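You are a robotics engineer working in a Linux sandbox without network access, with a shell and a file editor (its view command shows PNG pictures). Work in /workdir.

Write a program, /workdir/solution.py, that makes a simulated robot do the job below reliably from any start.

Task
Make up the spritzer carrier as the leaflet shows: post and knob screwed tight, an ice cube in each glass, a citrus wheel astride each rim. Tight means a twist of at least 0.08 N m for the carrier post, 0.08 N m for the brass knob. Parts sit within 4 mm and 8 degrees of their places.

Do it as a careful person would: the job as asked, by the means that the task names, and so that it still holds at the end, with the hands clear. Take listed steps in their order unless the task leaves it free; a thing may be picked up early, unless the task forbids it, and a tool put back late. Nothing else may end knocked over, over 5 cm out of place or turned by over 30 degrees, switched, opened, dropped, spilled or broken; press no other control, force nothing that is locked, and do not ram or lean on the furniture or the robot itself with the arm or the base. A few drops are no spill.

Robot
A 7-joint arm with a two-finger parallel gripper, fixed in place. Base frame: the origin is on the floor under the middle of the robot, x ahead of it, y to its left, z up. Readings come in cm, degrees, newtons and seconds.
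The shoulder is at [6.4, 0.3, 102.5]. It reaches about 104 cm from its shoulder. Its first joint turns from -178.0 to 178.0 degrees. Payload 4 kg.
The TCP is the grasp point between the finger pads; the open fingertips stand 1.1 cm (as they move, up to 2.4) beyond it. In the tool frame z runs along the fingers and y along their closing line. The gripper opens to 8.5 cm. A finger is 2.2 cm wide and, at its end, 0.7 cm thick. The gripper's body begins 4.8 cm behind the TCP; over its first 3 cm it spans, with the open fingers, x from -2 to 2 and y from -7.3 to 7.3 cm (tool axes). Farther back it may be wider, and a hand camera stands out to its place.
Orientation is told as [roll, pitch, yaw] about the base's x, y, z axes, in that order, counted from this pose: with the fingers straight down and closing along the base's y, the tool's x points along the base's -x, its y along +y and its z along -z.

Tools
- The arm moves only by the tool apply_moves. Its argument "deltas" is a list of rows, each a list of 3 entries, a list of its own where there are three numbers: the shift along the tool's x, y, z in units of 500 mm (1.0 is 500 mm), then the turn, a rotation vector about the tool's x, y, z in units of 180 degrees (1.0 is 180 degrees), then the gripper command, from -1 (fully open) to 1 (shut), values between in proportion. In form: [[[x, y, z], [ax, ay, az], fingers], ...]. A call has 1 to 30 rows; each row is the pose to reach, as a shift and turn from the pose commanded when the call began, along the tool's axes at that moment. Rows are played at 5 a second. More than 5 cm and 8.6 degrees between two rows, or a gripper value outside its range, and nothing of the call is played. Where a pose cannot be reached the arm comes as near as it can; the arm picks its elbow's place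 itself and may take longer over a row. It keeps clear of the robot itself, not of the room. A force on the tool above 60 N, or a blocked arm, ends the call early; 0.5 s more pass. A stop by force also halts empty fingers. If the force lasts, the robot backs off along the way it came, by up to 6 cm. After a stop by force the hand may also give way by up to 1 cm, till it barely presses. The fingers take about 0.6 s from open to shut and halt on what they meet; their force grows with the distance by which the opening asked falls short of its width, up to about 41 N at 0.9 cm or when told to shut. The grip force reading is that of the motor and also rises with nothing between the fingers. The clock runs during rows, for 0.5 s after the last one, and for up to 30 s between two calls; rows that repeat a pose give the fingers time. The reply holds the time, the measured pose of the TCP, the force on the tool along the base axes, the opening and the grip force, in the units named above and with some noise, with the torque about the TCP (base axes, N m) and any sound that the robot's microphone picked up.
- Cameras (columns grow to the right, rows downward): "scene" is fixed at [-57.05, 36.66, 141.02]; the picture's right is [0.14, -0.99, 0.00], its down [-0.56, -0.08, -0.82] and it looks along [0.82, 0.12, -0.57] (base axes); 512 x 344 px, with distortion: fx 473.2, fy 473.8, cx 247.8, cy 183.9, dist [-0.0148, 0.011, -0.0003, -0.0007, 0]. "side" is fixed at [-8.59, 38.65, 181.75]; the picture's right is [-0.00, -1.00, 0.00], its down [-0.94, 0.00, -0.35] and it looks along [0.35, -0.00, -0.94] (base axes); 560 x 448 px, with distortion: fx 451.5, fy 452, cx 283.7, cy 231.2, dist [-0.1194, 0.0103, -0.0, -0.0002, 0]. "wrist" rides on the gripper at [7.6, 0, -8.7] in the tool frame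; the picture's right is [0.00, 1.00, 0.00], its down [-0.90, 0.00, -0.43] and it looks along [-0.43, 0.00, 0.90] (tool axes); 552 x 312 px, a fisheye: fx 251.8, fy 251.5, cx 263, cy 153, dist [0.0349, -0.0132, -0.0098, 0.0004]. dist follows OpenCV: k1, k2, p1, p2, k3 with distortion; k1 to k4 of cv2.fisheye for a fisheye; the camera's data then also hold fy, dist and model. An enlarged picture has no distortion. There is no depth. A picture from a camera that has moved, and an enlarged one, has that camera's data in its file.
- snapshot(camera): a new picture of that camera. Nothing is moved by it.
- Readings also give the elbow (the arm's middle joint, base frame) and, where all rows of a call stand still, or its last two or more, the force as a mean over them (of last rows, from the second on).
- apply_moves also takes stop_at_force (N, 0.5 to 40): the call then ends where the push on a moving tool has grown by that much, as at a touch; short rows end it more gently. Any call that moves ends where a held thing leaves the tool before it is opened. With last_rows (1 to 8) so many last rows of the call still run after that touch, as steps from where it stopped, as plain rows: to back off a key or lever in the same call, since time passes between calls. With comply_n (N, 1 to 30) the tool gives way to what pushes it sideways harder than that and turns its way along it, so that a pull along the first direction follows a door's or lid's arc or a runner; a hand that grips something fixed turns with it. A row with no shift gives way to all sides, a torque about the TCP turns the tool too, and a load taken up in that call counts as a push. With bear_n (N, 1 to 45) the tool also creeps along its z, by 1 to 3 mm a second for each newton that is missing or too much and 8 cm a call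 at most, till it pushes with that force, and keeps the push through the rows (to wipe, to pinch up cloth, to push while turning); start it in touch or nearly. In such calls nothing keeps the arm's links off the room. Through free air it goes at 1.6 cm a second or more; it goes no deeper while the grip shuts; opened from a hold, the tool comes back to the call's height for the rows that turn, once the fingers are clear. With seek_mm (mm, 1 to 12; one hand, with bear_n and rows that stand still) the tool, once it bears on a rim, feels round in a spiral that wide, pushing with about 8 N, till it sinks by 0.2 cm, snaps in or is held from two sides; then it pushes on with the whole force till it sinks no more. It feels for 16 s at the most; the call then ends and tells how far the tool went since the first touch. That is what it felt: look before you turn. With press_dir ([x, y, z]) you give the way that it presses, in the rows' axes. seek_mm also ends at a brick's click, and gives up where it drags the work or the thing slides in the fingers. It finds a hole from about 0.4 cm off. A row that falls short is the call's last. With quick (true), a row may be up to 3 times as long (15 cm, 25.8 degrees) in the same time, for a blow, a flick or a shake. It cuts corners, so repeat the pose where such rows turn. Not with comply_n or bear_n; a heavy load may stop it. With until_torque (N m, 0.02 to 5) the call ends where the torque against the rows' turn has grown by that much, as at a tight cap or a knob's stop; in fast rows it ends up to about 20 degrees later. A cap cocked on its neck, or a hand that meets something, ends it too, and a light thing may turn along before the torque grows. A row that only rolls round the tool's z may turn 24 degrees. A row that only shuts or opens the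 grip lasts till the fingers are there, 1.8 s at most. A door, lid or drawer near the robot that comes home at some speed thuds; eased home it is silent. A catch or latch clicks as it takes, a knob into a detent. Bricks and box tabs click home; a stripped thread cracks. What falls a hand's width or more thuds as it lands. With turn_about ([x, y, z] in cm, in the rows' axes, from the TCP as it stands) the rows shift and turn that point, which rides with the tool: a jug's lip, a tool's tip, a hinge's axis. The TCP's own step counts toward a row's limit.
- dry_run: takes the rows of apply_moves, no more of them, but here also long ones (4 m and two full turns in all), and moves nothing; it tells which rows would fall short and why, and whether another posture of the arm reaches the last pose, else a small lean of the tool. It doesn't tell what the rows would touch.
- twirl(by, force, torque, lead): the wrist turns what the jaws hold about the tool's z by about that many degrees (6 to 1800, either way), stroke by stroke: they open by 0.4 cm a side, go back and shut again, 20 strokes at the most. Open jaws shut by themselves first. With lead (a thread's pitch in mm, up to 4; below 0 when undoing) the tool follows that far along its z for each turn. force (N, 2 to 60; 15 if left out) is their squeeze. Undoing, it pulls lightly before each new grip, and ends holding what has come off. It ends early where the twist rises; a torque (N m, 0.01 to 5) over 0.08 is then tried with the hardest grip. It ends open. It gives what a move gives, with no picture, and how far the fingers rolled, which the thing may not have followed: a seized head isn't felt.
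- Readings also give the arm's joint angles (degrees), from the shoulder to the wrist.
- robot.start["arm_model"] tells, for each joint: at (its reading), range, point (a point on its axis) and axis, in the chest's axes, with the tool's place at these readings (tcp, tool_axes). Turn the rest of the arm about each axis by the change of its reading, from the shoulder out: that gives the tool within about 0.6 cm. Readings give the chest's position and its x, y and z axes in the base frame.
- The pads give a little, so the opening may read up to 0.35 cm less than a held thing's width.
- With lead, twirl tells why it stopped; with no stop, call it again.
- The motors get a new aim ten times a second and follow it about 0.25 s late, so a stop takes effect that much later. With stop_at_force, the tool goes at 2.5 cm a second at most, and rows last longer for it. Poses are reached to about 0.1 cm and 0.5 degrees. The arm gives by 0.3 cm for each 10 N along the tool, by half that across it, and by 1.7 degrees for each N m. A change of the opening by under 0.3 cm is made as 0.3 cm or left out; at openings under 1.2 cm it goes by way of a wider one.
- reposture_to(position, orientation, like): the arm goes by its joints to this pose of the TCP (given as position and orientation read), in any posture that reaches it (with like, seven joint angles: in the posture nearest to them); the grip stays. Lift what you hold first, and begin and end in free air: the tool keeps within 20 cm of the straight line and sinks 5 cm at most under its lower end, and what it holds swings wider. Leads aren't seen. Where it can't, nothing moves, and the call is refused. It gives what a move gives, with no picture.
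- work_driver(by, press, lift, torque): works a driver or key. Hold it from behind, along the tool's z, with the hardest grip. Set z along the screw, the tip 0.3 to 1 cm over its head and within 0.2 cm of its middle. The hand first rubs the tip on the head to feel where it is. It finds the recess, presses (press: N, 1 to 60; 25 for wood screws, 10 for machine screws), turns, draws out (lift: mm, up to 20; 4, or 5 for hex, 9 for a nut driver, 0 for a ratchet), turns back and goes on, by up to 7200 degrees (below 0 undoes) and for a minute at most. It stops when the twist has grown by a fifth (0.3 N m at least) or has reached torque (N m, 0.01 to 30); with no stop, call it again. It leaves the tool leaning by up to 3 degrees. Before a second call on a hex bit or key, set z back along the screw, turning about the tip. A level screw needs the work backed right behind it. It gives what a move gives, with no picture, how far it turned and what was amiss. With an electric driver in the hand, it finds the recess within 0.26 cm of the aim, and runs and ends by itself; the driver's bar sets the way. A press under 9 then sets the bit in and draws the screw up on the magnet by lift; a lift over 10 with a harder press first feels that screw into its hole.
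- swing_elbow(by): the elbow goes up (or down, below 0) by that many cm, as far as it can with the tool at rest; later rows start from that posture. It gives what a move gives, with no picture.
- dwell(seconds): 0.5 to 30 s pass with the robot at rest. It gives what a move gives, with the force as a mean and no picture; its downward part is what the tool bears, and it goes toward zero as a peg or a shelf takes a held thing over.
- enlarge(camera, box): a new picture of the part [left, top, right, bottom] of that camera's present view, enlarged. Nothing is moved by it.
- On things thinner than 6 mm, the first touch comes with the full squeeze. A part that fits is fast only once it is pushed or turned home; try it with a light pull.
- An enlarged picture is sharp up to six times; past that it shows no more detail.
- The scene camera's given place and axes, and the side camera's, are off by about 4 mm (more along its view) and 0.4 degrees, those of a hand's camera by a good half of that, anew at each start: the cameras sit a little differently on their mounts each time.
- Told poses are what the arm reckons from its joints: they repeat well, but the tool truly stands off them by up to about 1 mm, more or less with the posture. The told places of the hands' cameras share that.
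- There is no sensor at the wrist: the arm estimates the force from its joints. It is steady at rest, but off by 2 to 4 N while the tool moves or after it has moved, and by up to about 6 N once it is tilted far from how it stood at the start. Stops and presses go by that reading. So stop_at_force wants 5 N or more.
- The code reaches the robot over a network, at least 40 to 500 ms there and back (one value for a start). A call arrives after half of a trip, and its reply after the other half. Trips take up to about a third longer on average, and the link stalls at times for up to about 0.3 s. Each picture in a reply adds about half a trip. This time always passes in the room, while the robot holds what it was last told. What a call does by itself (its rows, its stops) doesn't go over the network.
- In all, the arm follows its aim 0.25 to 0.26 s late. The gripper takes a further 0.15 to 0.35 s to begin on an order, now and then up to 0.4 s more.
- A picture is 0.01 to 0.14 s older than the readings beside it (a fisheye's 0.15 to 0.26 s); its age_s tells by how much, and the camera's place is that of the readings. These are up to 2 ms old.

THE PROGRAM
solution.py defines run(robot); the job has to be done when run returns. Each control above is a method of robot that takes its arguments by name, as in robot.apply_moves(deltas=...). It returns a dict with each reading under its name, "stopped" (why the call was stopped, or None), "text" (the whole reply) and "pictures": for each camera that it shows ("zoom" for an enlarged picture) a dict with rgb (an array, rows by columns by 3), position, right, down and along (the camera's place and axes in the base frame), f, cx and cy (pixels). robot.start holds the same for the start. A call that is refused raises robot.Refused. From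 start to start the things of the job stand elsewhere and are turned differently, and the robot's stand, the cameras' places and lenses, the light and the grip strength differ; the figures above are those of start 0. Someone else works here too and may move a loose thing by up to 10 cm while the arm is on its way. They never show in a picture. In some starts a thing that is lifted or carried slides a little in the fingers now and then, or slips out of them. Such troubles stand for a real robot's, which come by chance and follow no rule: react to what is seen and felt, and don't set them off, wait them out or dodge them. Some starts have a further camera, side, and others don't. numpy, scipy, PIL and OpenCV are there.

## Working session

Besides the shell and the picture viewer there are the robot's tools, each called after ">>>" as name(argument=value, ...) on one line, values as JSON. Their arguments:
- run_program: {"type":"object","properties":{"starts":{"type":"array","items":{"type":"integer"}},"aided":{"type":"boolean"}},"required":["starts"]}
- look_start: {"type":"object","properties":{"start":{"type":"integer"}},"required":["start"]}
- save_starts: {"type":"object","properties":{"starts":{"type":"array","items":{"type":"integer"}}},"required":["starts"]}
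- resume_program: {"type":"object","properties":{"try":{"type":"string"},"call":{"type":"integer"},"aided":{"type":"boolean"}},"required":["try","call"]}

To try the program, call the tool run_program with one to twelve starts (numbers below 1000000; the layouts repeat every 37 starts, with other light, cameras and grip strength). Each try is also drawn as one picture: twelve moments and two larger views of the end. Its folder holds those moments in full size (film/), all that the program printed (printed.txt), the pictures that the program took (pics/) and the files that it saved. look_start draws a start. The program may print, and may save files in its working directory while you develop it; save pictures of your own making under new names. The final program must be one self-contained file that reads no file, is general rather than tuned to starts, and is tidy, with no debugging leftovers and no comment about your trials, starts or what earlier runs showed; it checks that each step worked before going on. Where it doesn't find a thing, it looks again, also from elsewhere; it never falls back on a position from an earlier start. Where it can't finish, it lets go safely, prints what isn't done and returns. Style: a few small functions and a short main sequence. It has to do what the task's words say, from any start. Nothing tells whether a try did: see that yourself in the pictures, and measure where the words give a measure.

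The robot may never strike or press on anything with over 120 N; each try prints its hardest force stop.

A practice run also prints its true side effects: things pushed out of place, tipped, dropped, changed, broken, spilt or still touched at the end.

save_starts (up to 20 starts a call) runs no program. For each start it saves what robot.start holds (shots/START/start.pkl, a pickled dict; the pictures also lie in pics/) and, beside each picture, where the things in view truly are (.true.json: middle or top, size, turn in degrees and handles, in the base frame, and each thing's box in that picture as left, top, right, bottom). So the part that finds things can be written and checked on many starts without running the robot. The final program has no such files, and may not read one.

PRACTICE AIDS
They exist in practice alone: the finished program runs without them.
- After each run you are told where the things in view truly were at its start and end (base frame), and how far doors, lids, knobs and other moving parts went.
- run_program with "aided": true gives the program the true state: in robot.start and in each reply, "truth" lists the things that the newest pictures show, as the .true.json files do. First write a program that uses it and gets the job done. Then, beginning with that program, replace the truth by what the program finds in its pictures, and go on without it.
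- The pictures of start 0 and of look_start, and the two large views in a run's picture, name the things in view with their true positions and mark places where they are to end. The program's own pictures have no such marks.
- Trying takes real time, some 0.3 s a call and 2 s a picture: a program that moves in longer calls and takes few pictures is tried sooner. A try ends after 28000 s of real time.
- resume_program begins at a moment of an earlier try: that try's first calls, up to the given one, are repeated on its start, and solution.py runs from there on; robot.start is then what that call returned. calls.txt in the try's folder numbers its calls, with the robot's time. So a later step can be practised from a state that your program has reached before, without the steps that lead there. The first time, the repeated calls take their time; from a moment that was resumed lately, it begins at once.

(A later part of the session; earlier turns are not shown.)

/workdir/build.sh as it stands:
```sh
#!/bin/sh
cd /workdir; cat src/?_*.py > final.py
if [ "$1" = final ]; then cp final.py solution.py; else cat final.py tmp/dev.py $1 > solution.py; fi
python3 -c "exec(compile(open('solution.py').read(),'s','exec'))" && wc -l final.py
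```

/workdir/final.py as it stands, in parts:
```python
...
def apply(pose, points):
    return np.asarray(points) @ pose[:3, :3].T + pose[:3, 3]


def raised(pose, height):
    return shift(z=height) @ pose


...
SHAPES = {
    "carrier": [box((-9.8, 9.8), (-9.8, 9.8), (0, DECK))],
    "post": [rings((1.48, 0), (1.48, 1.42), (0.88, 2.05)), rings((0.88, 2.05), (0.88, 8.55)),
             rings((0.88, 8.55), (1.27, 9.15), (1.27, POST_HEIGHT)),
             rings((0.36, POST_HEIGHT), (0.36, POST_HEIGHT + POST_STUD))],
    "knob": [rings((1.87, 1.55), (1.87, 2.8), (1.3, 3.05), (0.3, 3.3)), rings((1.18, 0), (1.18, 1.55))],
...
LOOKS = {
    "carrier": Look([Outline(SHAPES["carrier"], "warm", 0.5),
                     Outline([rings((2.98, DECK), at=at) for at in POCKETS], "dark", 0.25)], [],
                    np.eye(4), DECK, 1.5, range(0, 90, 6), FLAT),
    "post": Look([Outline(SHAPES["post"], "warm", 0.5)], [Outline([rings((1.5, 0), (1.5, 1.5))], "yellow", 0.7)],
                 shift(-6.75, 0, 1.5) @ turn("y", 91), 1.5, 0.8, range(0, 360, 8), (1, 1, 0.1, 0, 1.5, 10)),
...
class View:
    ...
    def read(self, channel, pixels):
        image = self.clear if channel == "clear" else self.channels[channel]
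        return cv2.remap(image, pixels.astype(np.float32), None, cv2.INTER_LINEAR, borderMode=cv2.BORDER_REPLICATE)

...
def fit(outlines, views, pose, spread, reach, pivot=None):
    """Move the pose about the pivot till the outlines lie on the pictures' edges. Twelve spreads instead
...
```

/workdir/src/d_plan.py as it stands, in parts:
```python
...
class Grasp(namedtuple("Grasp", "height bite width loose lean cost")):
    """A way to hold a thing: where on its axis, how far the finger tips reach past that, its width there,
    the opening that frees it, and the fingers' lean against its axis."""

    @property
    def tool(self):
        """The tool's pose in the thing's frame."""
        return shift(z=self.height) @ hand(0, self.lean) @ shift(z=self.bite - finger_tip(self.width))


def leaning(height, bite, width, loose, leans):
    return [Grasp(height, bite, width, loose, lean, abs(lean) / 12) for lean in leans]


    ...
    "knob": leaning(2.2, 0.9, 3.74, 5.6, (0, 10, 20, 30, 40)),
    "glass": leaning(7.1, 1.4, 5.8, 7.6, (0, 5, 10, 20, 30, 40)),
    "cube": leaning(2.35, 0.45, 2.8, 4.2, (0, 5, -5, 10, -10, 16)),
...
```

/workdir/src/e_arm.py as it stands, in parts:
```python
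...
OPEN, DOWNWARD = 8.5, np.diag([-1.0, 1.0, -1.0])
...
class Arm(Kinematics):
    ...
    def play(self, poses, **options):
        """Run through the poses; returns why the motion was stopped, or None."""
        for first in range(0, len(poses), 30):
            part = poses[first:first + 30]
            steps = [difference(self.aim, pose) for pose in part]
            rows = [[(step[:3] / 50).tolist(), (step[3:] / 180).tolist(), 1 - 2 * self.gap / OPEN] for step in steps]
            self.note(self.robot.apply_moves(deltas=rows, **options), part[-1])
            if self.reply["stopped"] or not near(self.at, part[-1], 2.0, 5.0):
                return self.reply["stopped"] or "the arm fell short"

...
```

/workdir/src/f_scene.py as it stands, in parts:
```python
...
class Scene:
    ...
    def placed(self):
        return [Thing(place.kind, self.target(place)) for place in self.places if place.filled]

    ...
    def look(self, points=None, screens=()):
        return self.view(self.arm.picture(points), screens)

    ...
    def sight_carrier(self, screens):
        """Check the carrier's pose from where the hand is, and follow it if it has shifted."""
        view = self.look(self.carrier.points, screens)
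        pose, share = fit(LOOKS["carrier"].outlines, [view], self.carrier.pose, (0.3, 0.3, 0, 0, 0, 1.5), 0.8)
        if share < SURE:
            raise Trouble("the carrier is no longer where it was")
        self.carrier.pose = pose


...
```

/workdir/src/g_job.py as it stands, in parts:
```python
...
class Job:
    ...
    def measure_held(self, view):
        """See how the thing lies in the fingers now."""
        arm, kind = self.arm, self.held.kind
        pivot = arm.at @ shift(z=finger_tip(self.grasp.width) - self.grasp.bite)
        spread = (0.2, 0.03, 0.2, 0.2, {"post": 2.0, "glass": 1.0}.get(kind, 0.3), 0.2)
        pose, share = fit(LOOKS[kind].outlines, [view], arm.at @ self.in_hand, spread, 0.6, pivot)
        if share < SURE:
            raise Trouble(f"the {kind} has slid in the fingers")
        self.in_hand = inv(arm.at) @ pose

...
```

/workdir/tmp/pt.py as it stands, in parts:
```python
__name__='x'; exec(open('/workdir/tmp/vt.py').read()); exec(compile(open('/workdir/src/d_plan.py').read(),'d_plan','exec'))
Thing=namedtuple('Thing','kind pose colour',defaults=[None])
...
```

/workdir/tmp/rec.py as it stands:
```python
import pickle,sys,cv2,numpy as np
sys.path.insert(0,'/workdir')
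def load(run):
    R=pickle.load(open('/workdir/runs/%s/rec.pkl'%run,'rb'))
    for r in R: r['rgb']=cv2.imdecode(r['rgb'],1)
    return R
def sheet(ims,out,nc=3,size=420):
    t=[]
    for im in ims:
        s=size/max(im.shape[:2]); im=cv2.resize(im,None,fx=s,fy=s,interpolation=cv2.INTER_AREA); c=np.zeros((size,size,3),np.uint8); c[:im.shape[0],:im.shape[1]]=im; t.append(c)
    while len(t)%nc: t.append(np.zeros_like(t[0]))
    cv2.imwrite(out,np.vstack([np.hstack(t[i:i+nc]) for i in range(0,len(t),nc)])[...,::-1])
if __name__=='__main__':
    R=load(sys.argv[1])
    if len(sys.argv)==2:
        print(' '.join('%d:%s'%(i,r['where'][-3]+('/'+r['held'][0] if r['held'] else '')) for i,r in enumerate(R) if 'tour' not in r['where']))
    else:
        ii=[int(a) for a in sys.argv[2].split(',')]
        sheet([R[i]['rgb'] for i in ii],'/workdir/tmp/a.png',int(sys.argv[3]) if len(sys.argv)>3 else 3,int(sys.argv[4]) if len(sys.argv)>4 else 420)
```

View /workdir/tmp/a.png

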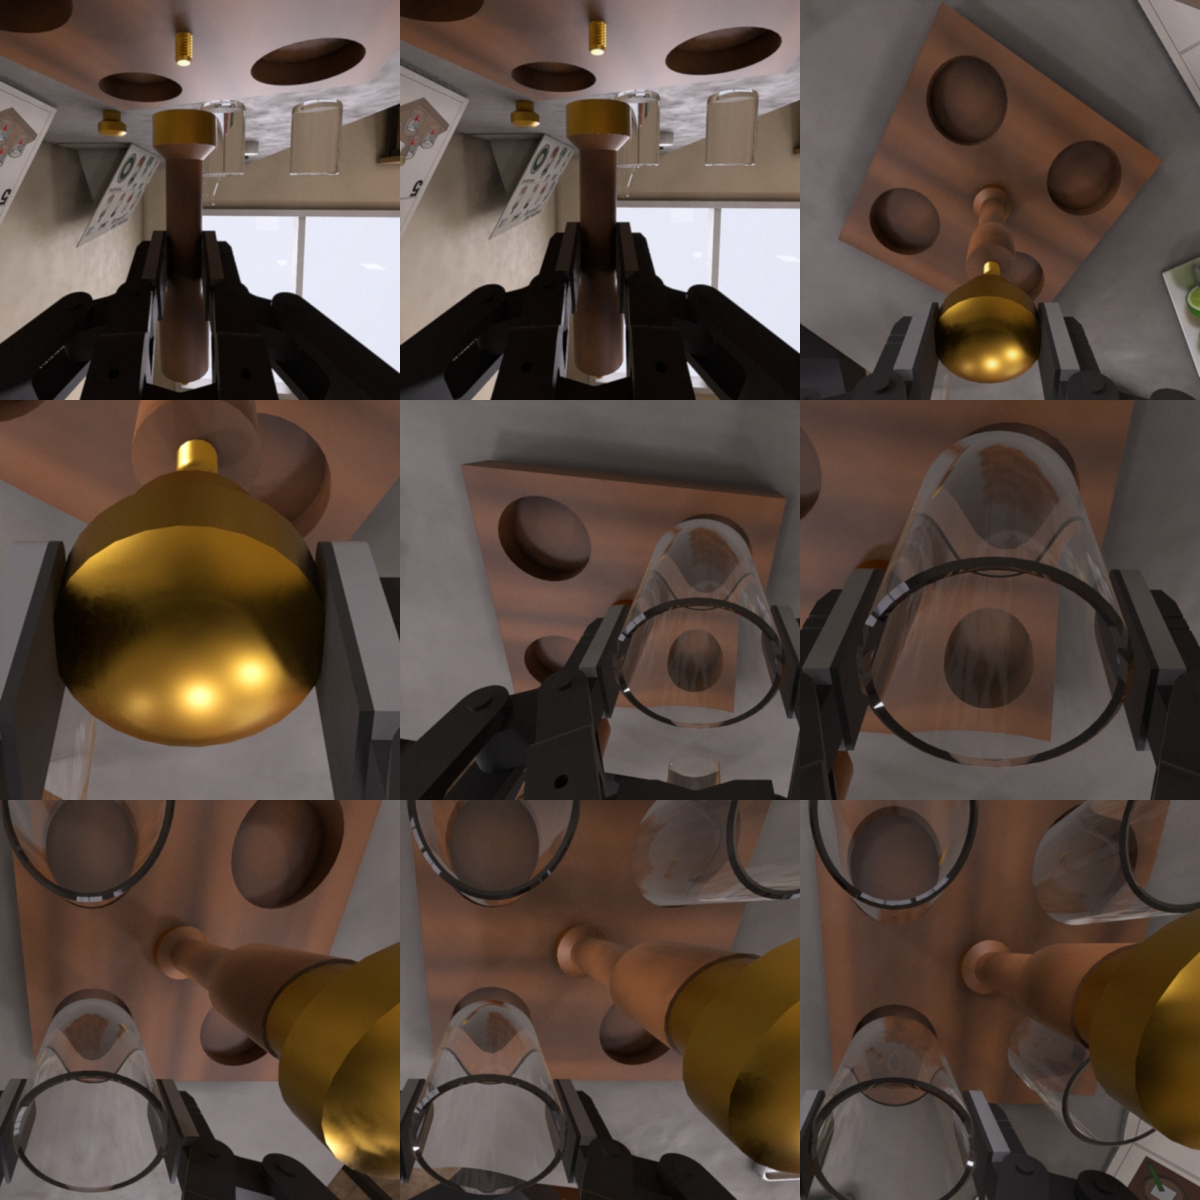

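```bash
cd /workdir && python3 - <<'E'
def sub(f,a,b,n=1):
    s=open(f).read(); assert s.count(a)>=1,(f,a); open(f,'w').write(s.replace(a,b))
sub('src/e_arm.py','1 - 2 * self.gap / OPEN]','float(np.clip(1 - 2 * self.gap / OPEN, -1, 1))]')
sub('src/f_scene.py','''        view = self.look(self.carrier.points, screens)
''','''        view = self.look(self.carrier.points, screens + [part for thing in self.placed() for part in thing.parts])
''')
sub('src/f_scene.py','''    @property
    def points(self):
        return apply(self.pose, np.vstack(SHAPES[self.kind]))
''','''    @property
    def parts(self):
        return [apply(self.pose, part) for part in SHAPES[self.kind]]

    @property
    def points(self):
        return np.vstack(self.parts)
''')
sub('src/g_job.py','''        pose, share = fit(LOOKS[kind].outlines, [view], arm.at @ self.in_hand, spread, 0.6, pivot)
''','''        pose, share = max((fit(LOOKS[kind].outlines, [view], raised(arm.at @ self.in_hand, -sunk), spread, 0.6, pivot)
                           for sunk in (0, 0.6, 1.2)), key=lambda found: found[1])
''')
sub('src/d_plan.py','leaning(7.1, 1.4, 5.8, 7.6,','leaning(6.7, 1.7, 5.8, 7.6,')
E
./build.sh
```

```text
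1099 final.py
```

>>> run_program(starts=[3,5], aided=true)

```text
start 3: the program ran to its end; ended at 817 s after 267 calls; force stops 0; side effects: none; picture: runs/014_start3/film.png
truly, at the start (base frame, cm): spritzer carrier middle [33.1, 41.0, 76.0], turned 151.0 degrees; spritzer glass middle [26.1, 19.4, 78.2], turned -109.0 degrees; berry ice cube middle [43.2, 10.3, 75.9], turned -36.0 degrees; lime wheel middle [54.4, 32.3, 76.9], turned 30.0 degrees; spritzer glass middle [6.8, 64.8, 78.2], turned -173.0 degrees; berry ice cube middle [48.4, 7.3, 75.9], turned -32.0 degrees; lemon wheel middle [57.0, 27.8, 76.9], turned 30.0 degrees; spritzer glass middle [7.0, 45.9, 78.2], turned -67.0 degrees; berry ice cube middle [46.2, 15.5, 75.9], turned -28.0 degrees; lime wheel middle [59.6, 23.3, 76.9], turned 30.0 degrees; spritzer glass middle [15.8, 53.9, 78.2], turned -123.0 degrees; berry ice cube middle [51.4, 12.5, 75.9], turned -24.0 degrees; lemon wheel middle [62.2, 18.8, 76.9], turned 30.0 degrees; carrier post middle [15.2, 34.0, 75.4], turned -57.0 degrees; brass knob middle [25.4, 65.4, 75.6], turned 143.0 degrees; ice dish middle [47.3, 11.4, 74.6], turned -30.0 degrees
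truly, at the end (base frame, cm): spritzer carrier middle [33.0, 41.2, 76.0], turned 148.0 degrees; spritzer glass middle [25.6, 39.5, 79.4], turned -51.0 degrees; berry ice cube middle [25.6, 39.6, 77.5], turned -32.0 degrees; lime wheel middle [43.1, 43.4, 83.0], turned 12.0 degrees; spritzer glass middle [34.7, 33.8, 79.4], turned -24.0 degrees; berry ice cube middle [40.8, 42.5, 77.5], turned -125.0 degrees; lemon wheel middle [30.8, 51.2, 83.0], turned 103.0 degrees; spritzer glass middle [40.4, 42.9, 79.4], turned 83.0 degrees; berry ice cube middle [34.7, 33.8, 77.5], turned 58.0 degrees; lime wheel middle [23.0, 38.9, 83.0], turned -168.0 degrees; spritzer glass middle [31.4, 48.5, 79.4], turned -156.0 degrees; berry ice cube middle [31.6, 48.5, 77.5], turned -35.0 degrees; lemon wheel middle [35.3, 31.1, 83.0], turned -77.0 degrees; carrier post middle [33.0, 41.2, 83.6], turned -42.0 degrees; brass knob middle [33.0, 41.2, 91.0], turned -129.0 degrees; ice dish middle [47.3, 11.4, 74.6], turned -30.0 degrees
14 filled 353 s  []

start 5: the program ran to its end; ended at 956 s after 301 calls; force stops 0; side effects: sp ice broken; picture: runs/014_start5/film.png
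truly, at the start (base frame, cm): spritzer carrier middle [41.4, 31.5, 76.0], turned -151.0 degrees; spritzer glass middle [18.5, 43.7, 78.2], turned 124.0 degrees; berry ice cube middle [53.2, 17.3, 75.9], turned -69.0 degrees; lime wheel middle [66.9, 31.1, 76.9], turned 62.0 degrees; spritzer glass middle [32.9, 51.5, 78.2], turned 127.0 degrees; berry ice cube middle [56.0, 11.9, 75.9], turned -65.0 degrees; lemon wheel middle [71.5, 28.7, 76.9], turned 62.0 degrees; spritzer glass middle [35.0, 63.6, 78.2], turned -159.0 degrees; berry ice cube middle [58.5, 20.0, 75.9], turned -61.0 degrees; lime wheel middle [76.0, 26.2, 76.9], turned 62.0 degrees; spritzer glass middle [20.1, 69.6, 78.2], turned 18.0 degrees; berry ice cube middle [61.3, 14.7, 75.9], turned -57.0 degrees; lemon wheel middle [80.6, 23.7, 76.9], turned 62.0 degrees; carrier post middle [11.7, 54.8, 75.4], turned 128.0 degrees; brass knob middle [48.7, 53.7, 75.6], turned 146.0 degrees
truly, at the end (base frame, cm): spritzer carrier middle [41.1, 31.7, 76.0], turned -170.0 degrees; spritzer glass middle [45.6, 37.9, 79.4], turned -137.0 degrees; berry ice cube middle [34.9, 36.2, 77.5], turned 10.0 degrees; lime wheel middle [47.1, 40.0, 83.0], turned 55.0 degrees; spritzer glass middle [47.3, 27.2, 79.4], turned 135.0 degrees; berry ice cube middle [47.9, 27.2, 77.5], turned 40.0 degrees; lemon wheel middle [49.4, 25.7, 83.0], turned -35.0 degrees; spritzer glass middle [34.9, 36.1, 79.4], turned 121.0 degrees; berry ice cube middle [58.5, 20.1, 75.9], turned -61.0 degrees; lime wheel middle [35.0, 23.2, 83.0], turned 55.0 degrees; spritzer glass middle [36.7, 25.5, 79.4], turned -47.0 degrees; berry ice cube middle [45.6, 37.9, 77.5], turned -80.0 degrees; lemon wheel middle [32.6, 37.7,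 83.0], turned -35.0 degrees; carrier post middle [41.1, 31.7, 83.6], turned -100.0 degrees; brass knob middle [41.1, 31.7, 91.0], turned 95.0 degrees; ice dish middle [57.2, 16.0, 74.6], turned -63.0 degrees
14 filled 392 s  ['TROUBLE in sight_carrier the carrier is no longer where it was']
```

View /workdir/runs/014_start3/film.png

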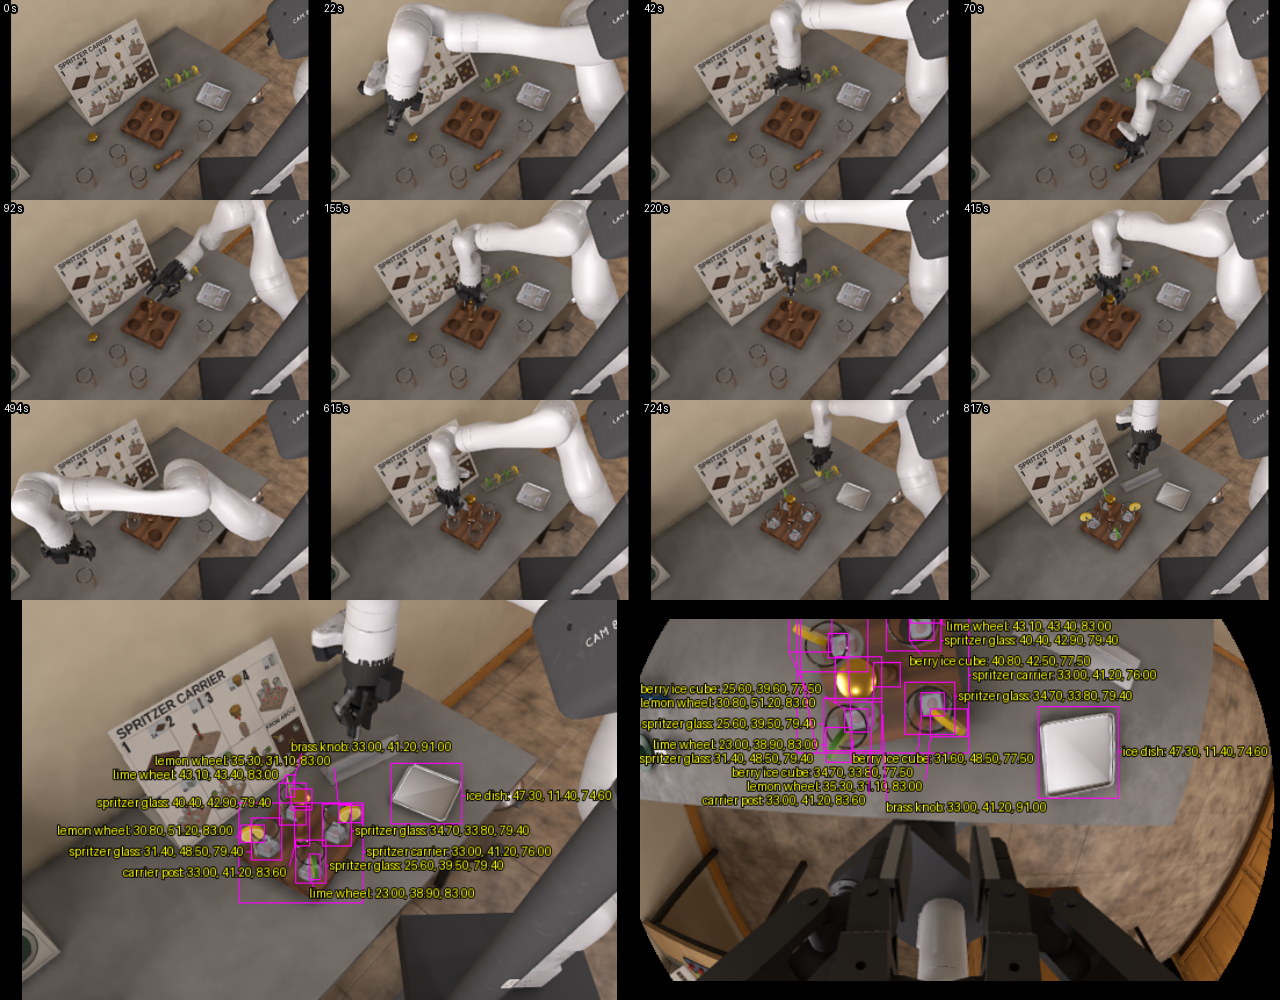

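```bash
cd /workdir && sed -n '/==== cube/,$p' runs/014_start5/log.txt | grep -v '^ *search' | awk '/^ *#/ && !/stopped|heard|apply_m 5 /{next} {print}' | cut -c1-170 | head -90; ls runs/014_start5 runs/014_start5/film
```

```text
fill ==== cube (45.42 37.83 76.10|9.4 t0.0)
 take cube (61.20 14.82 74.50|32.6 t0.0) cost 1.1 (2.35, 0.45, 2.8, 4.2, 0, 0.0)
  #172 apply_m 5  t 686.5 r268 [61.16, 14.84, 87.73] F [0.3, 1.2, -1.1] gap 8.53 0.0 q6,45,-16,72,13,64,8 
  -> sight [ 61.19  14.74  75.9 ] TRUE [61.3, 14.7, 75.9] y-57.0 t0 z[74.5, 77.3]
  #176 apply_m 5  t 694.0 r271 [61.24, 14.73, 78.75] F [0.2, 0.0, -0.4] gap 2.67 5.0 q6,52,-16,77,16,53,6 
 put 
  line_up 
   #179 apply_m 5  t 701.5 r274 [45.42, 37.81, 90.44] F [1.9, 0.3, 0.0] gap 2.67 5.2 q35,39,-14,77,10,64,-42 
   -> fit (40.98 31.67 74.00|9.6 t0.0) q0.92 moved [-0.01  0.04  0.    0.    0.    0.15]
   -> sight_carrier TRUE [41.1, 31.7, 76.0] y-170.0 t0 z[74.0, 78.0]
   -> fit (45.32 37.80 86.05|9.6 t0.2) q0.81 moved [-0.08 -0.01 -0.12  0.01 -0.01  0.  ]
   -> fit (45.27 37.80 85.97|9.6 t0.3) q0.93 moved [-0.13 -0.01  0.4   0.02 -0.05  0.01]
   -> fit (45.04 37.77 85.41|9.6 t0.3) q0.58 moved [-0.36 -0.04  0.44  0.04  0.03  0.02]
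   -> measure_held [ 45.27  37.79  87.37] vs plan [-0.16  0.    0.21  0.22 -0.15 -0.1 ] TRUE [45.5, 37.8, 87.6] y-80.0 t1 z[86.2, 89.0]
  -> lower 5.29
  #184 apply_m 5  t 708.8 r279 [45.52, 37.89, 85.86] F [0.0, 0.3, -1.4] gap 3.12 0.1 q36,43,-13,79,11,58,-42 
fill ==== cube (47.19 27.25 76.10|9.6 t0.0)
 take cube (55.87 12.04 74.50|26.8 t0.0) cost 0.3 (2.35, 0.45, 2.8, 4.2, 0, 0.0)
  #188 apply_m 5  t 719.9 r283 [55.84, 12.1, 87.76] F [0.8, 1.4, 1.3] gap 8.53 0.0 q12,36,-1,86,1,56,102 
  -> sight [ 55.92  11.93  75.9 ] TRUE [56.0, 11.9, 75.9] y-65.0 t0 z[74.5, 77.3]
  #192 apply_m 5  t 727.8 r286 [55.93, 11.92, 78.78] F [-0.1, 0.1, 0.3] gap 2.67 4.1 q13,44,0,91,0,43,102 
 put 
  line_up 
   #195 apply_m 5  t 738.3 r291 [47.18, 27.27, 99.74] F [-0.3, 0.0, 0.3] gap 2.67 4.4 q59,31,44,80,-21,76,-95 
   #197 apply_m 5  t 742.7 r294 [47.18, 27.26, 90.48] F [0.9, 0.3, 0.8] gap 2.67 4.1 q34,32,1,89,0,58,-113 
   -> fit (41.00 31.75 74.00|9.6 t0.0) q0.90 moved [ 0.02  0.08  0.    0.    0.    0.05]
   -> sight_carrier TRUE [41.1, 31.7, 76.0] y-170.0 t0 z[74.0, 78.0]
   -> fit (47.17 27.31 85.82|-80.1 t0.2) q0.81 moved [-0.01  0.05 -0.38 -0.01  0.03 -0.  ]
   -> fit (47.17 27.36 85.74|-80.1 t0.1) q0.83 moved [-0.01  0.1   0.14  0.   -0.02  0.  ]
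   -> fit (47.17 27.41 85.65|-80.1 t0.1) q0.91 moved [-0.01  0.16  0.65  0.02 -0.07  0.01]
   -> measure_held [ 47.17  27.41  87.05] vs plan [-0.15 -0.01  0.56  0.12 -0.13  0.01] TRUE [47.3, 27.3, 87.3] y100.0 t0 z[85.9, 88.7]
  #201 apply_m 15 {'stop_at_force': 6} t 747.9 r299 [47.21, 27.16, 86.34] F [0.2, 0.8, 0.0] gap 2.56 0.1 q34,35,1,92,0,52,-112 ['stopped in row 15: the held thing left th
  -> lower 5.31
  #203 apply_m 5  t 750.6 r300 [47.21, 27.17, 86.24] F [0.3, 0.3, 0.0] gap 3.16 0.0 q34,35,1,92,-1,51,-113 
fill ==== cube (34.78 36.16 76.10|9.6 t0.0)
 take cube (53.13 17.35 74.50|22.6 t0.0) cost 0.3 (2.35, 0.45, 2.8, 4.2, 0, 0.0)
  #206 apply_m 5  t 758.4 r302 [53.11, 17.36, 87.73] F [1.4, -1.5, 0.0] gap 8.48 0.0 q8,37,-19,88,14,56,-9 
  -> sight [ 53.07  17.3   75.9 ] TRUE [53.2, 17.3, 75.9] y-69.0 t0 z[74.5, 77.3]
  #210 apply_m 5  t 766.0 r305 [53.07, 17.28, 78.74] F [-0.2, -0.8, -0.8] gap 2.65 7.5 q10,45,-16,93,16,43,-12 
 put 
  line_up 
   #214 apply_m 5  t 777.0 r310 [34.77, 36.12, 90.4] F [0.2, -0.9, -0.3] gap 2.65 7.0 q49,28,-2,96,2,54,46 
   -> fit (41.04 31.59 74.00|9.6 t0.0) q0.92 moved [ 0.04 -0.17  0.    0.    0.   -0.08]
   -> sight_carrier TRUE [41.1, 31.7, 76.0] y-170.0 t0 z[74.0, 78.0]
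   -> fit (34.82 36.03 86.02|99.5 t0.1) q0.79 moved [ 0.03 -0.11 -0.17 -0.01 -0.   -0.  ]
   -> fit (34.82 35.97 85.93|99.5 t0.1) q0.93 moved [ 0.03 -0.17  0.34  0.   -0.05  0.  ]
   -> fit (34.86 35.69 85.29|99.5 t0.2) q0.58 moved [ 0.07 -0.44  0.3   0.01  0.05  0.  ]
   -> measure_held [ 34.82  35.97  87.33] vs plan [-0.15  0.01  0.21  0.2   0.05 -0.13] TRUE [34.8, 36.2, 87.6] y10.0 t0 z[86.2, 89.0]
  -> lower 5.31
  #219 apply_m 5  t 784.5 r315 [34.82, 36.13, 85.88] F [0.8, 0.1, 1.2] gap 3.21 0.0 q50,32,-1,98,1,48,47 
fill ==== cube (36.62 25.38 76.10|9.6 t0.0)
 take cube (58.44 20.11 74.50|29.6 t0.0) cost 0.3 (2.35, 0.45, 2.8, 4.2, 0, 0.0)
  #222 apply_m 5  t 791.4 r317 [58.41, 20.12, 87.8] F [0.5, -0.3, -0.6] gap 8.53 0.0 q29,42,15,76,-11,62,17 
  -> sight [ 58.44  20.04  75.9 ] TRUE [58.5, 20.0, 75.9] y-61.0 t0 z[74.5, 77.3]
  #226 apply_m 5  t 798.8 r320 [58.45, 20.02, 78.73] F [0.1, -0.9, 0.1] gap 2.56 0.0 q28,50,14,80,-14,51,18 ['stopped in row 5: the held thing left the tool; the commande
 put 
  line_up 
   #229 apply_m 5  t 807.0 r322 [36.6, 25.34, 90.38] F [0.6, -0.1, -0.1] gap 2.56 0.1 q37,22,-2,108,1,50,58 
   -> fit (41.02 31.66 74.00|9.6 t0.0) q0.86 moved [-0.02  0.07  0.    0.    0.    0.03]
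   -> sight_carrier TRUE [41.1, 31.7, 76.0] y-170.0 t0 z[74.0, 78.0]
   -> fit (36.62 25.17 86.28|99.5 t0.1) q0.34 moved [ 0.04 -0.21  0.11 -0.    0.01 -0.  ]
   -> fit (36.66 24.94 85.80|99.5 t0.1) q0.35 moved [ 0.08 -0.44  0.23 -0.01  0.04 -0.01]
   -> fit (36.59 25.34 85.00|99.5 t0.1) q0.02 moved [ 0.01 -0.04  0.03 -0.    0.   -0.  ]
   -> measure_held [ 36.67  24.94  87.2 ] vs plan [-0.41  0.    0.32 -0.01  0.16 -0.13] TRUE [34.9, 36.2, 77.5] y10.0 t0 z[76.1, 78.9]
  -> lower 5.25
  #234 apply_m 5  t 814.5 r326 [36.54, 25.88, 86.03] F [1.2, -0.9, 1.3] gap 3.16 0.1 q39,26,0,110,0,42,58 
fill ==== lime wheel (47.03 40.12 83.00|54.6 t0.0)
 take wheel (66.83 31.15 76.95|63.1 t0.0) cost 0.5 (1.85, 0.55, 0.8, 2.6, 0, 0.0)
  -> sight [ 66.8   31.16  76.95] TRUE [66.9, 31.1, 76.9] y62.0 t0 z[74.5, 79.3]
  #241 apply_m 5  t 829.3 r332 [66.78, 31.17, 80.71] F [0.3, 0.0, 0.5] gap 0.8 43.3 q29,64,6,41,-6,74,37 
 put 
  line_up 
   #244 apply_m 5  t 836.3 r336 [47.06, 40.16, 92.33] F [1.2, 1.4, -0.8] gap 0.8 42.3 q48,41,8,68,-6,70,14 
   -> fit (40.99 31.59 74.00|9.4 t0.0) q0.91 moved [-0.03 -0.06  0.    0.    0.   -0.15]
   -> sight_carrier TRUE [41.1, 31.7, 76.0] y-170.0 t0 z[74.0, 78.0]
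   -> fit (47.05 40.18 88.63|54.4 t0.2) q0.92 moved [-0.    0.01  0.04  0.01  0.    0.01]
   -> fit (47.00 40.11 88.48|54.4 t0.2) q0.92 moved [-0.05 -0.05  0.49  0.01  0.02  0.02]
   -> fit (47.10 40.25 87.51|54.4 t0.2) q0.69 moved [ 0.05  0.09  0.12  0.01 -0.01  0.02]
   -> measure_held [ 47.05  40.18  88.63] vs plan [ 0.01 -0.01 -0.02  0.01  0.2   0.07] TRUE [47.1, 40.1, 88.5] y55.0 t0 z[86.2, 90.9]
  -> lower 0.12
  #249 apply_m 5  t 844.7 r341 [47.06, 40.05, 86.83] F [0.6, 1.1, 1.3] gap 2.65 0.1 q48,44,7,73,-6,63,14 
fill ==== lemon wheel (49.43 25.56 83.00|-35.6 t0.0)
 take wheel (71.34 28.76 76.95|62.3 t0.0) cost 0.9 (1.85, 0.55, 0.8, 2.6, 5, 0.4166666666666667)
  -> sight [ 71.43  28.72  76.95] TRUE [71.5, 28.7, 76.9] y62.0 t0 z[74.5, 79.3]
  #256 apply_m 5  t 858.8 r346 [71.42, 28.56, 80.65] F [0.6, 0.0, 0.0] gap 0.8 43.4 q23,66,6,37,-9,72,42 
 put 
  line_up 
   #260 apply_m 5  t 869.8 r353 [49.22, 25.68, 92.27] F [0.5, 0.5, 0.0] gap 0.8 42.3 q34,31,1,88,4,59,-70 
   -> fit (40.91 31.71 74.00|9.6 t0.0) q0.92 moved [-0.08  0.11  0.    0.    0.    0.15]
   -> sight_carrier TRUE [41.1, 31.7, 76.0] y-170.0 t0 z[74.0, 78.0]
runs/014_start5:
calls.txt
film
film.png
log.txt
pics
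printed.txt
rec.pkl
solution.py

runs/014_start5/film:
00_0s.png
01_19s.png
02_43s.png
03_74s.png
04_94s.png
05_201s.png
06_423s.png
07_520s.png
08_616s.png
09_726s.png
10_849s.png
11_956s.png
```

```bash
cd /workdir && grep -E '#22[3-8] ' runs/014_start5/log.txt | cut -c1-260; grep -A8 'take cube' runs/014_start3/log.txt | grep -E 'apply_m 5 .*gap 2' | cut -c1-140; python3 tmp/rec.py 014_start5 | tr ' ' '\n' | grep -n -E 'cube' | tr '\n' ' '; for r in 009 010 011; do echo; echo $r; grep -i -E 'gap|cube' runs/${r}_start0/printed.txt | cut -c1-170 | head -24; done
```

```text
  #223 pic48 [203, 67, 321, 185]
  #224 apply_m 2  t 793.2 r318 [58.37, 19.98, 86.26] F [0.1, 0.5, 0.0] gap 4.2 0.0 q29,43,16,77,-12,60,17 
  #225 apply_m 15 {'stop_at_force': 6} t 796.8 r319 [58.42, 20.01, 78.71] F [0.6, 1.1, 0.2] gap 4.2 0.0 q28,50,14,80,-14,51,18 
  #226 apply_m 5  t 798.8 r320 [58.45, 20.02, 78.73] F [0.1, -0.9, 0.1] gap 2.56 0.0 q28,50,14,80,-14,51,18 ['stopped in row 5: the held thing left the tool; the commanded pose is now the measured one']
  #227 apply_m 7  t 800.9 r321 [58.45, 20.01, 83.01] F [0.2, 0.5, -0.8] gap 2.56 0.1 q29,46,15,78,-12,56,17 
   #228 apply_m 18  t 805.3 r322 [36.6, 25.31, 99.71] F [1.1, 0.4, -0.4] gap 2.56 0.0 q38,15,-1,98,0,66,59 
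  #146 apply_m 5  t 576.4 r237 [48.37, 7.24, 78.75] F [-0.4, 0.4, 1.4] gap 2.71 2.6 q-2,39,-17,108,19,35,30 
  #161 apply_m 5  t 605.6 r250 [51.26, 12.48, 78.72] F [-2.5, -0.3, 0.4] gap 2.71 2.8 q12,41,-4,100,5,38,-43 
  #192 apply_m 5  t 666.6 r277 [43.23, 10.26, 78.74] F [0.1, 0.9, 1.2] gap 2.71 2.4 q15,34,1,117,-1,28,40 
27:40:sight_carrier/cube 28:41:look_at_held/cube 30:43:sight_carrier/cube 31:44:look_at_held/cube 33:46:sight_carrier/cube 34:47:look_at_held/cube 36:49:sight_carrier/cube 37:50:look_at_held/cube 
009

010

011
```

```bash
cd /workdir && ls runs/00[3-9]_start0 runs/01[01]_start0 | head -70 | tr '\n' ' '; for r in 004 005 006 007 009 010 011; do echo; echo "== $r $(wc -l < runs/${r}_start0/printed.txt) $(grep -c -i cube runs/${r}_start0/printed.txt)"; done; python3 tmp/rec.py 014_start5 39,41,44,48,49,50 3 400
```

```text
runs/003_start0: calls.txt film film.png pics printed.txt solution.py  runs/004_start0: calls.txt film film.png pics printed.txt solution.py  runs/005_start0: calls.txt film film.png hand.pkl pics printed.txt solution.py  runs/006_start0: calls.txt film film.png pics printed.txt solution.py  runs/007_start0: calls.txt film film.png log.txt pics printed.txt solution.py  runs/008_start0: calls.txt data.pkl film film.png log.txt pics printed.txt solution.py  runs/009_start0: calls.txt data.pkl film film.png log.txt pics printed.txt solution.py  runs/010_start0: calls.txt data.pkl film film.png log.txt pics printed.txt 
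== 004 30 4

== 005 18 0

== 006 122 0

== 007 0 0

== 009 0 0

== 010 0 0

== 011 0 0
```

View /workdir/tmp/a.png

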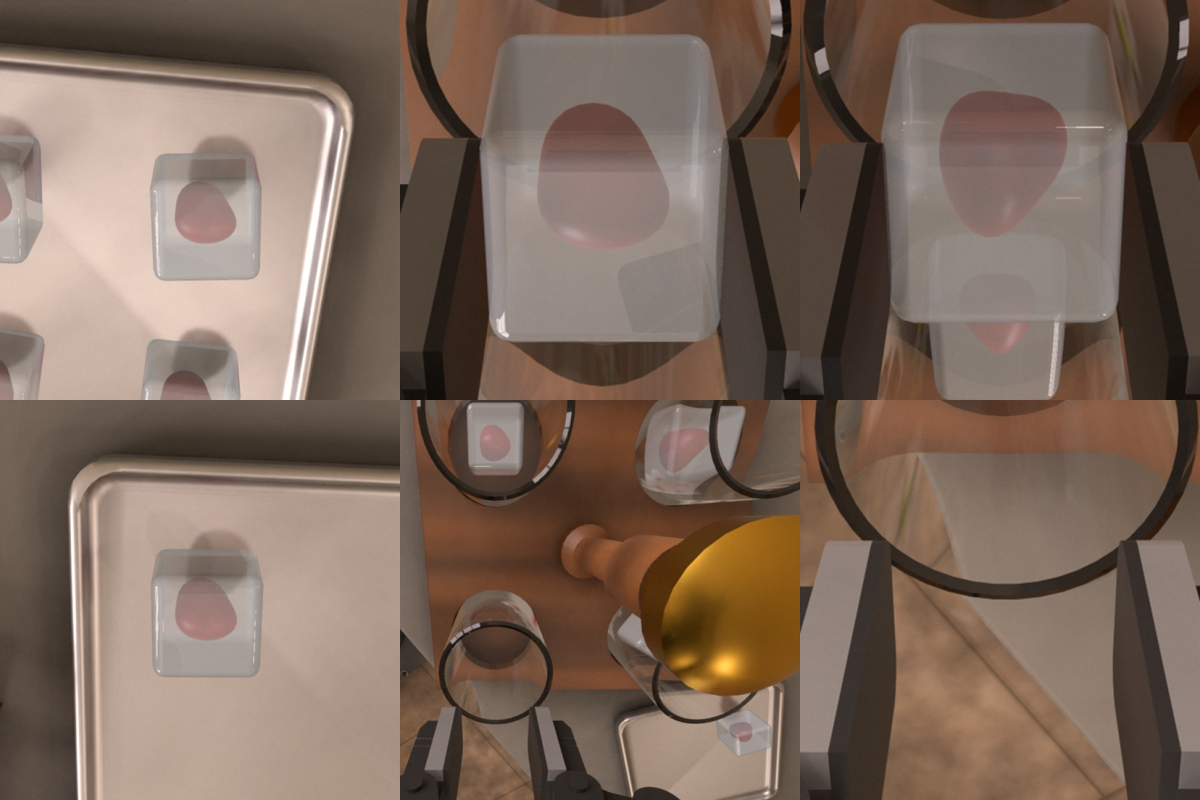

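```bash
cd /workdir && for r in 009 010 011; do echo "== $r"; grep -n -i -E 'cube|ice|gap 2\.|gap.: 2\.|left the tool' runs/${r}_start0/log.txt | cut -c1-210 | head -36; done
```

```text
== 009
13:regrasp t 44.3 [19.91, 33.79, 88.7] [-0.1, 0.2, -120.0] F [-0.2, 1.2, 1.3] T [-0.2, -0.16, -0.07] gap 2.6 40.1 q [58.0, 20.6, -12.1, 115.1, 5.9, 44.5, -13.5]  
15:over stud t 47.1 [23.45, 37.79, 90.26] [-0.2, 0.2, -120.1] F [-1.0, 1.0, -0.9] T [-0.09, -0.17, -0.06] gap 2.6 40.7 q [56.4, 24.6, -11.7, 104.7, 6.0, 51.1, -10.8]  
17:touch t 50.4 [23.38, 37.74, 89.09] [0.1, -0.1, -120.0] F [-2.1, 1.1, 1.7] T [-0.05, -0.27, -0.09] gap 2.6 40.9 q [56.9, 25.8, -11.4, 105.5, 6.6, 49.5, -11.5] stopped in row 1: the force on the tool changed b
19:seek t 63.6 [23.87, 36.85, 89.05] [-0.1, 0.8, -120.0] F [3.5, 7.9, 6.2] T [-0.04, -0.16, -0.16] gap 2.57 40.7 q [55.3, 24.6, -11.8, 107.6, 6.7, 47.6, -10.5]  ['the tool went since the first touch: [0.47, -0.
== 010
30:      truth [('berry ice cube', [31.4, 22.4, 75.9], -46.0, 0, [74.5, 77.3])]
31:cube t 358.1 [31.34, 22.4, 78.78] [0.0, 0.0, -46.0] F [-1.3, 0.6, 1.9] T [-0.09, -0.13, -0.07] gap 1.6 40.5 q [35.0, 31.2, -8.2, 125.9, 10.6, 23.5, 82.2] 
33:      truth [('berry ice cube', [31.4, 22.5, 95.9], -46.0, 1, [94.4, 97.3])]
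35:      truth [('berry ice cube', [23.9, 44.6, 79.2], -45.0, 1, [77.8, 80.7])]
37:drop t 380.1 [23.96, 44.6, 82.29] [0.2, 0.3, -45.2] F [-0.5, 0.6, 1.1] T [-0.02, 0.02, -0.04] gap 2.07 0.0 q [57.6, 39.3, -15.9, 97.0, 13.9, 45.3, 55.0] 
38:      truth [('berry ice cube', [24.0, 44.7, 77.5], -45.0, 0, [76.1, 78.9])]
== 011
1:      truth [('berry ice cube', [31.4, 22.4, 75.9], -46.0, 0, [74.5, 77.3])]
2:cube 0.05 t 182.5 [31.43, 22.39, 78.75] [-0.1, 0.0, -136.1] F [-0.4, 0.6, -0.8] T [-0.17, 0.01, -0.14] gap 2.81 0.3 q [44.1, 30.8, 4.2, 126.2, -5.7, 23.2, 8.6] 
3:up t 189.6 [31.4, 22.42, 86.76] [-0.1, 0.0, -136.1] F [0.0, 0.9, -0.5] T [-0.19, 0.0, -0.02] gap 2.81 0.9 q [45.7, 19.5, 5.8, 121.6, -3.3, 39.1, 6.2] 
4:      truth [('berry ice cube', [31.4, 22.4, 83.9], -46.0, 0, [82.5, 85.3])]
5:      truth [('berry ice cube', [31.4, 22.3, 75.9], -46.0, 0, [74.5, 77.3])]
6:      truth [('berry ice cube', [36.0, 18.6, 75.9], -42.0, 0, [74.5, 77.3])]
7:cube 0.15 t 201.6 [36.0, 18.53, 78.78] [0.2, -0.1, -132.0] F [0.6, 1.3, -0.3] T [-0.2, 0.06, -0.06] gap 2.64 6.8 q [36.5, 31.7, 6.5, 123.7, -7.6, 25.0, 24.0] 
8:up t 208.7 [35.98, 18.58, 86.74] [0.2, -0.1, -132.0] F [0.3, 1.4, -0.1] T [-0.26, -0.04, -0.05] gap 2.64 6.1 q [38.5, 21.0, 8.6, 119.2, -4.4, 40.3, 21.0] 
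9:      truth [('berry ice cube', [36.0, 18.6, 83.9], -42.0, 0, [82.5, 85.3])]
10:      truth [('berry ice cube', [36.1, 18.7, 75.9], -42.0, 0, [74.5, 77.3])]
11:      truth [('berry ice cube', [35.2, 27.0, 75.9], -38.0, 0, [74.5, 77.3])]
12:cube 0.30 t 222.4 [35.22, 27.03, 78.78] [0.1, 0.2, -128.1] F [0.9, 1.5, -0.3] T [-0.17, 0.18, -0.11] gap 2.69 4.9 q [46.0, 34.8, 4.7, 115.5, -5.3, 29.7, 14.4] 
13:up t 229.4 [35.22, 27.04, 86.74] [0.1, 0.2, -128.1] F [0.0, 0.4, -0.7] T [-0.06, 0.07, -0.07] gap 2.69 5.2 q [46.7, 25.3, 5.6, 111.2, -3.4, 43.4, 12.7] 
14:      truth [('berry ice cube', [35.2, 27.0, 83.9], -38.0, 0, [82.5, 85.3])]
15:      truth [('berry ice cube', [35.2, 26.9, 75.9], -38.0, 0, [74.5, 77.3])]
16:      truth [('berry ice cube', [39.8, 23.2, 75.9], -34.0, 0, [74.5, 77.3])]
17:cube 0.45 t 241.5 [39.85, 23.23, 78.79] [0.1, 0.2, -123.8] F [-0.6, 1.0, 1.6] T [-0.02, -0.07, -0.11] gap 2.6 10.0 q [38.2, 35.8, 5.5, 113.1, -6.1, 31.2, 27.7] 
18:up t 248.7 [39.83, 23.2, 86.73] [-0.2, 0.1, -123.9] F [-0.6, 0.7, -0.4] T [-0.08, -0.13, -0.09] gap 2.6 9.7 q [38.8, 26.7, 6.4, 108.8, -4.3, 44.7, 26.2] 
19:      truth [('berry ice cube', [39.8, 23.1, 83.8], -34.0, 0, [82.4, 85.3])]
20:      truth [('berry ice cube', [39.8, 23.0, 75.9], -34.0, 0, [74.5, 77.3])]
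```

```bash
cd /workdir && grep -E '#(19[89]|20[0-4]) ' runs/014_start5/log.txt | cut -c1-200; sed -n 199,205p runs/014_start5/calls.txt | cut -c1-150; printf 'def run(robot):\n    robot.dwell(seconds=0.5)\n' > solution.py
```

```text
   #198 pic43 [203, 46, 423, 266]
   #199 pic44 [219, 144, 305, 230]
   #200 apply_m 3  t 744.6 r296 [47.27, 27.16, 89.13] F [-0.2, -0.4, -0.1] gap 2.67 4.3 q34,33,1,90,0,56,-112 
  #201 apply_m 15 {'stop_at_force': 6} t 747.9 r299 [47.21, 27.16, 86.34] F [0.2, 0.8, 0.0] gap 2.56 0.1 q34,35,1,92,0,52,-112 ['stopped in row 15: the held thing left the tool; the commanded pose is 
  #202 apply_m 1 {'stop_at_force': 6} t 748.8 r299 [47.21, 27.17, 86.24] F [0.2, 0.7, -0.7] gap 2.56 0.1 q34,35,1,92,0,51,-112 
  #203 apply_m 5  t 750.6 r300 [47.21, 27.17, 86.24] F [0.3, 0.3, 0.0] gap 3.16 0.0 q34,35,1,92,-1,51,-113 
  #204 apply_m 7  t 752.7 r300 [47.22, 27.22, 95.28] F [-0.2, -0.7, 0.3] gap 3.16 0.0 q34,29,2,84,-1,65,-113 
199 743.2 s enlarge
200 744.6 s apply_moves
201 747.9 s apply_moves
202 748.8 s apply_moves
203 750.6 s apply_moves
204 752.7 s apply_moves
205 756.8 s apply_moves
```

>>> resume_program(try="014_start5", call=222)

```text
start 5: the program ran to its end; ended at 793 s after 1 calls; force stops 0; side effects: none; picture: runs/015_start5/film.png
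truly, at the start (base frame, cm): spritzer carrier middle [41.4, 31.5, 76.0], turned -151.0 degrees; spritzer glass middle [18.5, 43.7, 78.2], turned 124.0 degrees; berry ice cube middle [53.2, 17.3, 75.9], turned -69.0 degrees; lime wheel middle [66.9, 31.1, 76.9], turned 62.0 degrees; spritzer glass middle [32.9, 51.5, 78.2], turned 127.0 degrees; berry ice cube middle [56.0, 11.9, 75.9], turned -65.0 degrees; lemon wheel middle [71.5, 28.7, 76.9], turned 62.0 degrees; spritzer glass middle [35.0, 63.6, 78.2], turned -159.0 degrees; berry ice cube middle [58.5, 20.0, 75.9], turned -61.0 degrees; lime wheel middle [76.0, 26.2, 76.9], turned 62.0 degrees; spritzer glass middle [20.1, 69.6, 78.2], turned 18.0 degrees; berry ice cube middle [61.3, 14.7, 75.9], turned -57.0 degrees; lemon wheel middle [80.6, 23.7, 76.9], turned 62.0 degrees; carrier post middle [11.7, 54.8, 75.4], turned 128.0 degrees; brass knob middle [48.7, 53.7, 75.6], turned 146.0 degrees
truly, at the end (base frame, cm): spritzer carrier middle [41.1, 31.7, 76.0], turned -170.0 degrees; spritzer glass middle [45.6, 37.9, 79.4], turned -137.0 degrees; berry ice cube middle [34.9, 36.2, 77.5], turned 10.0 degrees; lime wheel middle [66.9, 31.1, 76.9], turned 62.0 degrees; spritzer glass middle [47.4, 27.3, 79.4], turned 137.0 degrees; berry ice cube middle [48.0, 27.2, 77.5], turned 99.0 degrees; lemon wheel middle [71.5, 28.7, 76.9], turned 62.0 degrees; spritzer glass middle [34.9, 36.1, 79.4], turned 121.0 degrees; berry ice cube middle [58.5, 20.0, 75.9], turned -61.0 degrees; lime wheel middle [76.0, 26.2, 76.9], turned 62.0 degrees; spritzer glass middle [36.7, 25.5, 79.4], turned -47.0 degrees; berry ice cube middle [45.6, 37.9, 77.5], turned -80.0 degrees; lemon wheel middle [80.6, 23.7, 76.9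], turned 62.0 degrees; carrier post middle [41.1, 31.7, 83.6], turned -100.0 degrees; brass knob middle [41.1, 31.7, 91.0], turned 95.0 degrees; ice dish middle [57.2, 16.0, 74.6], turned -63.0 degrees
```

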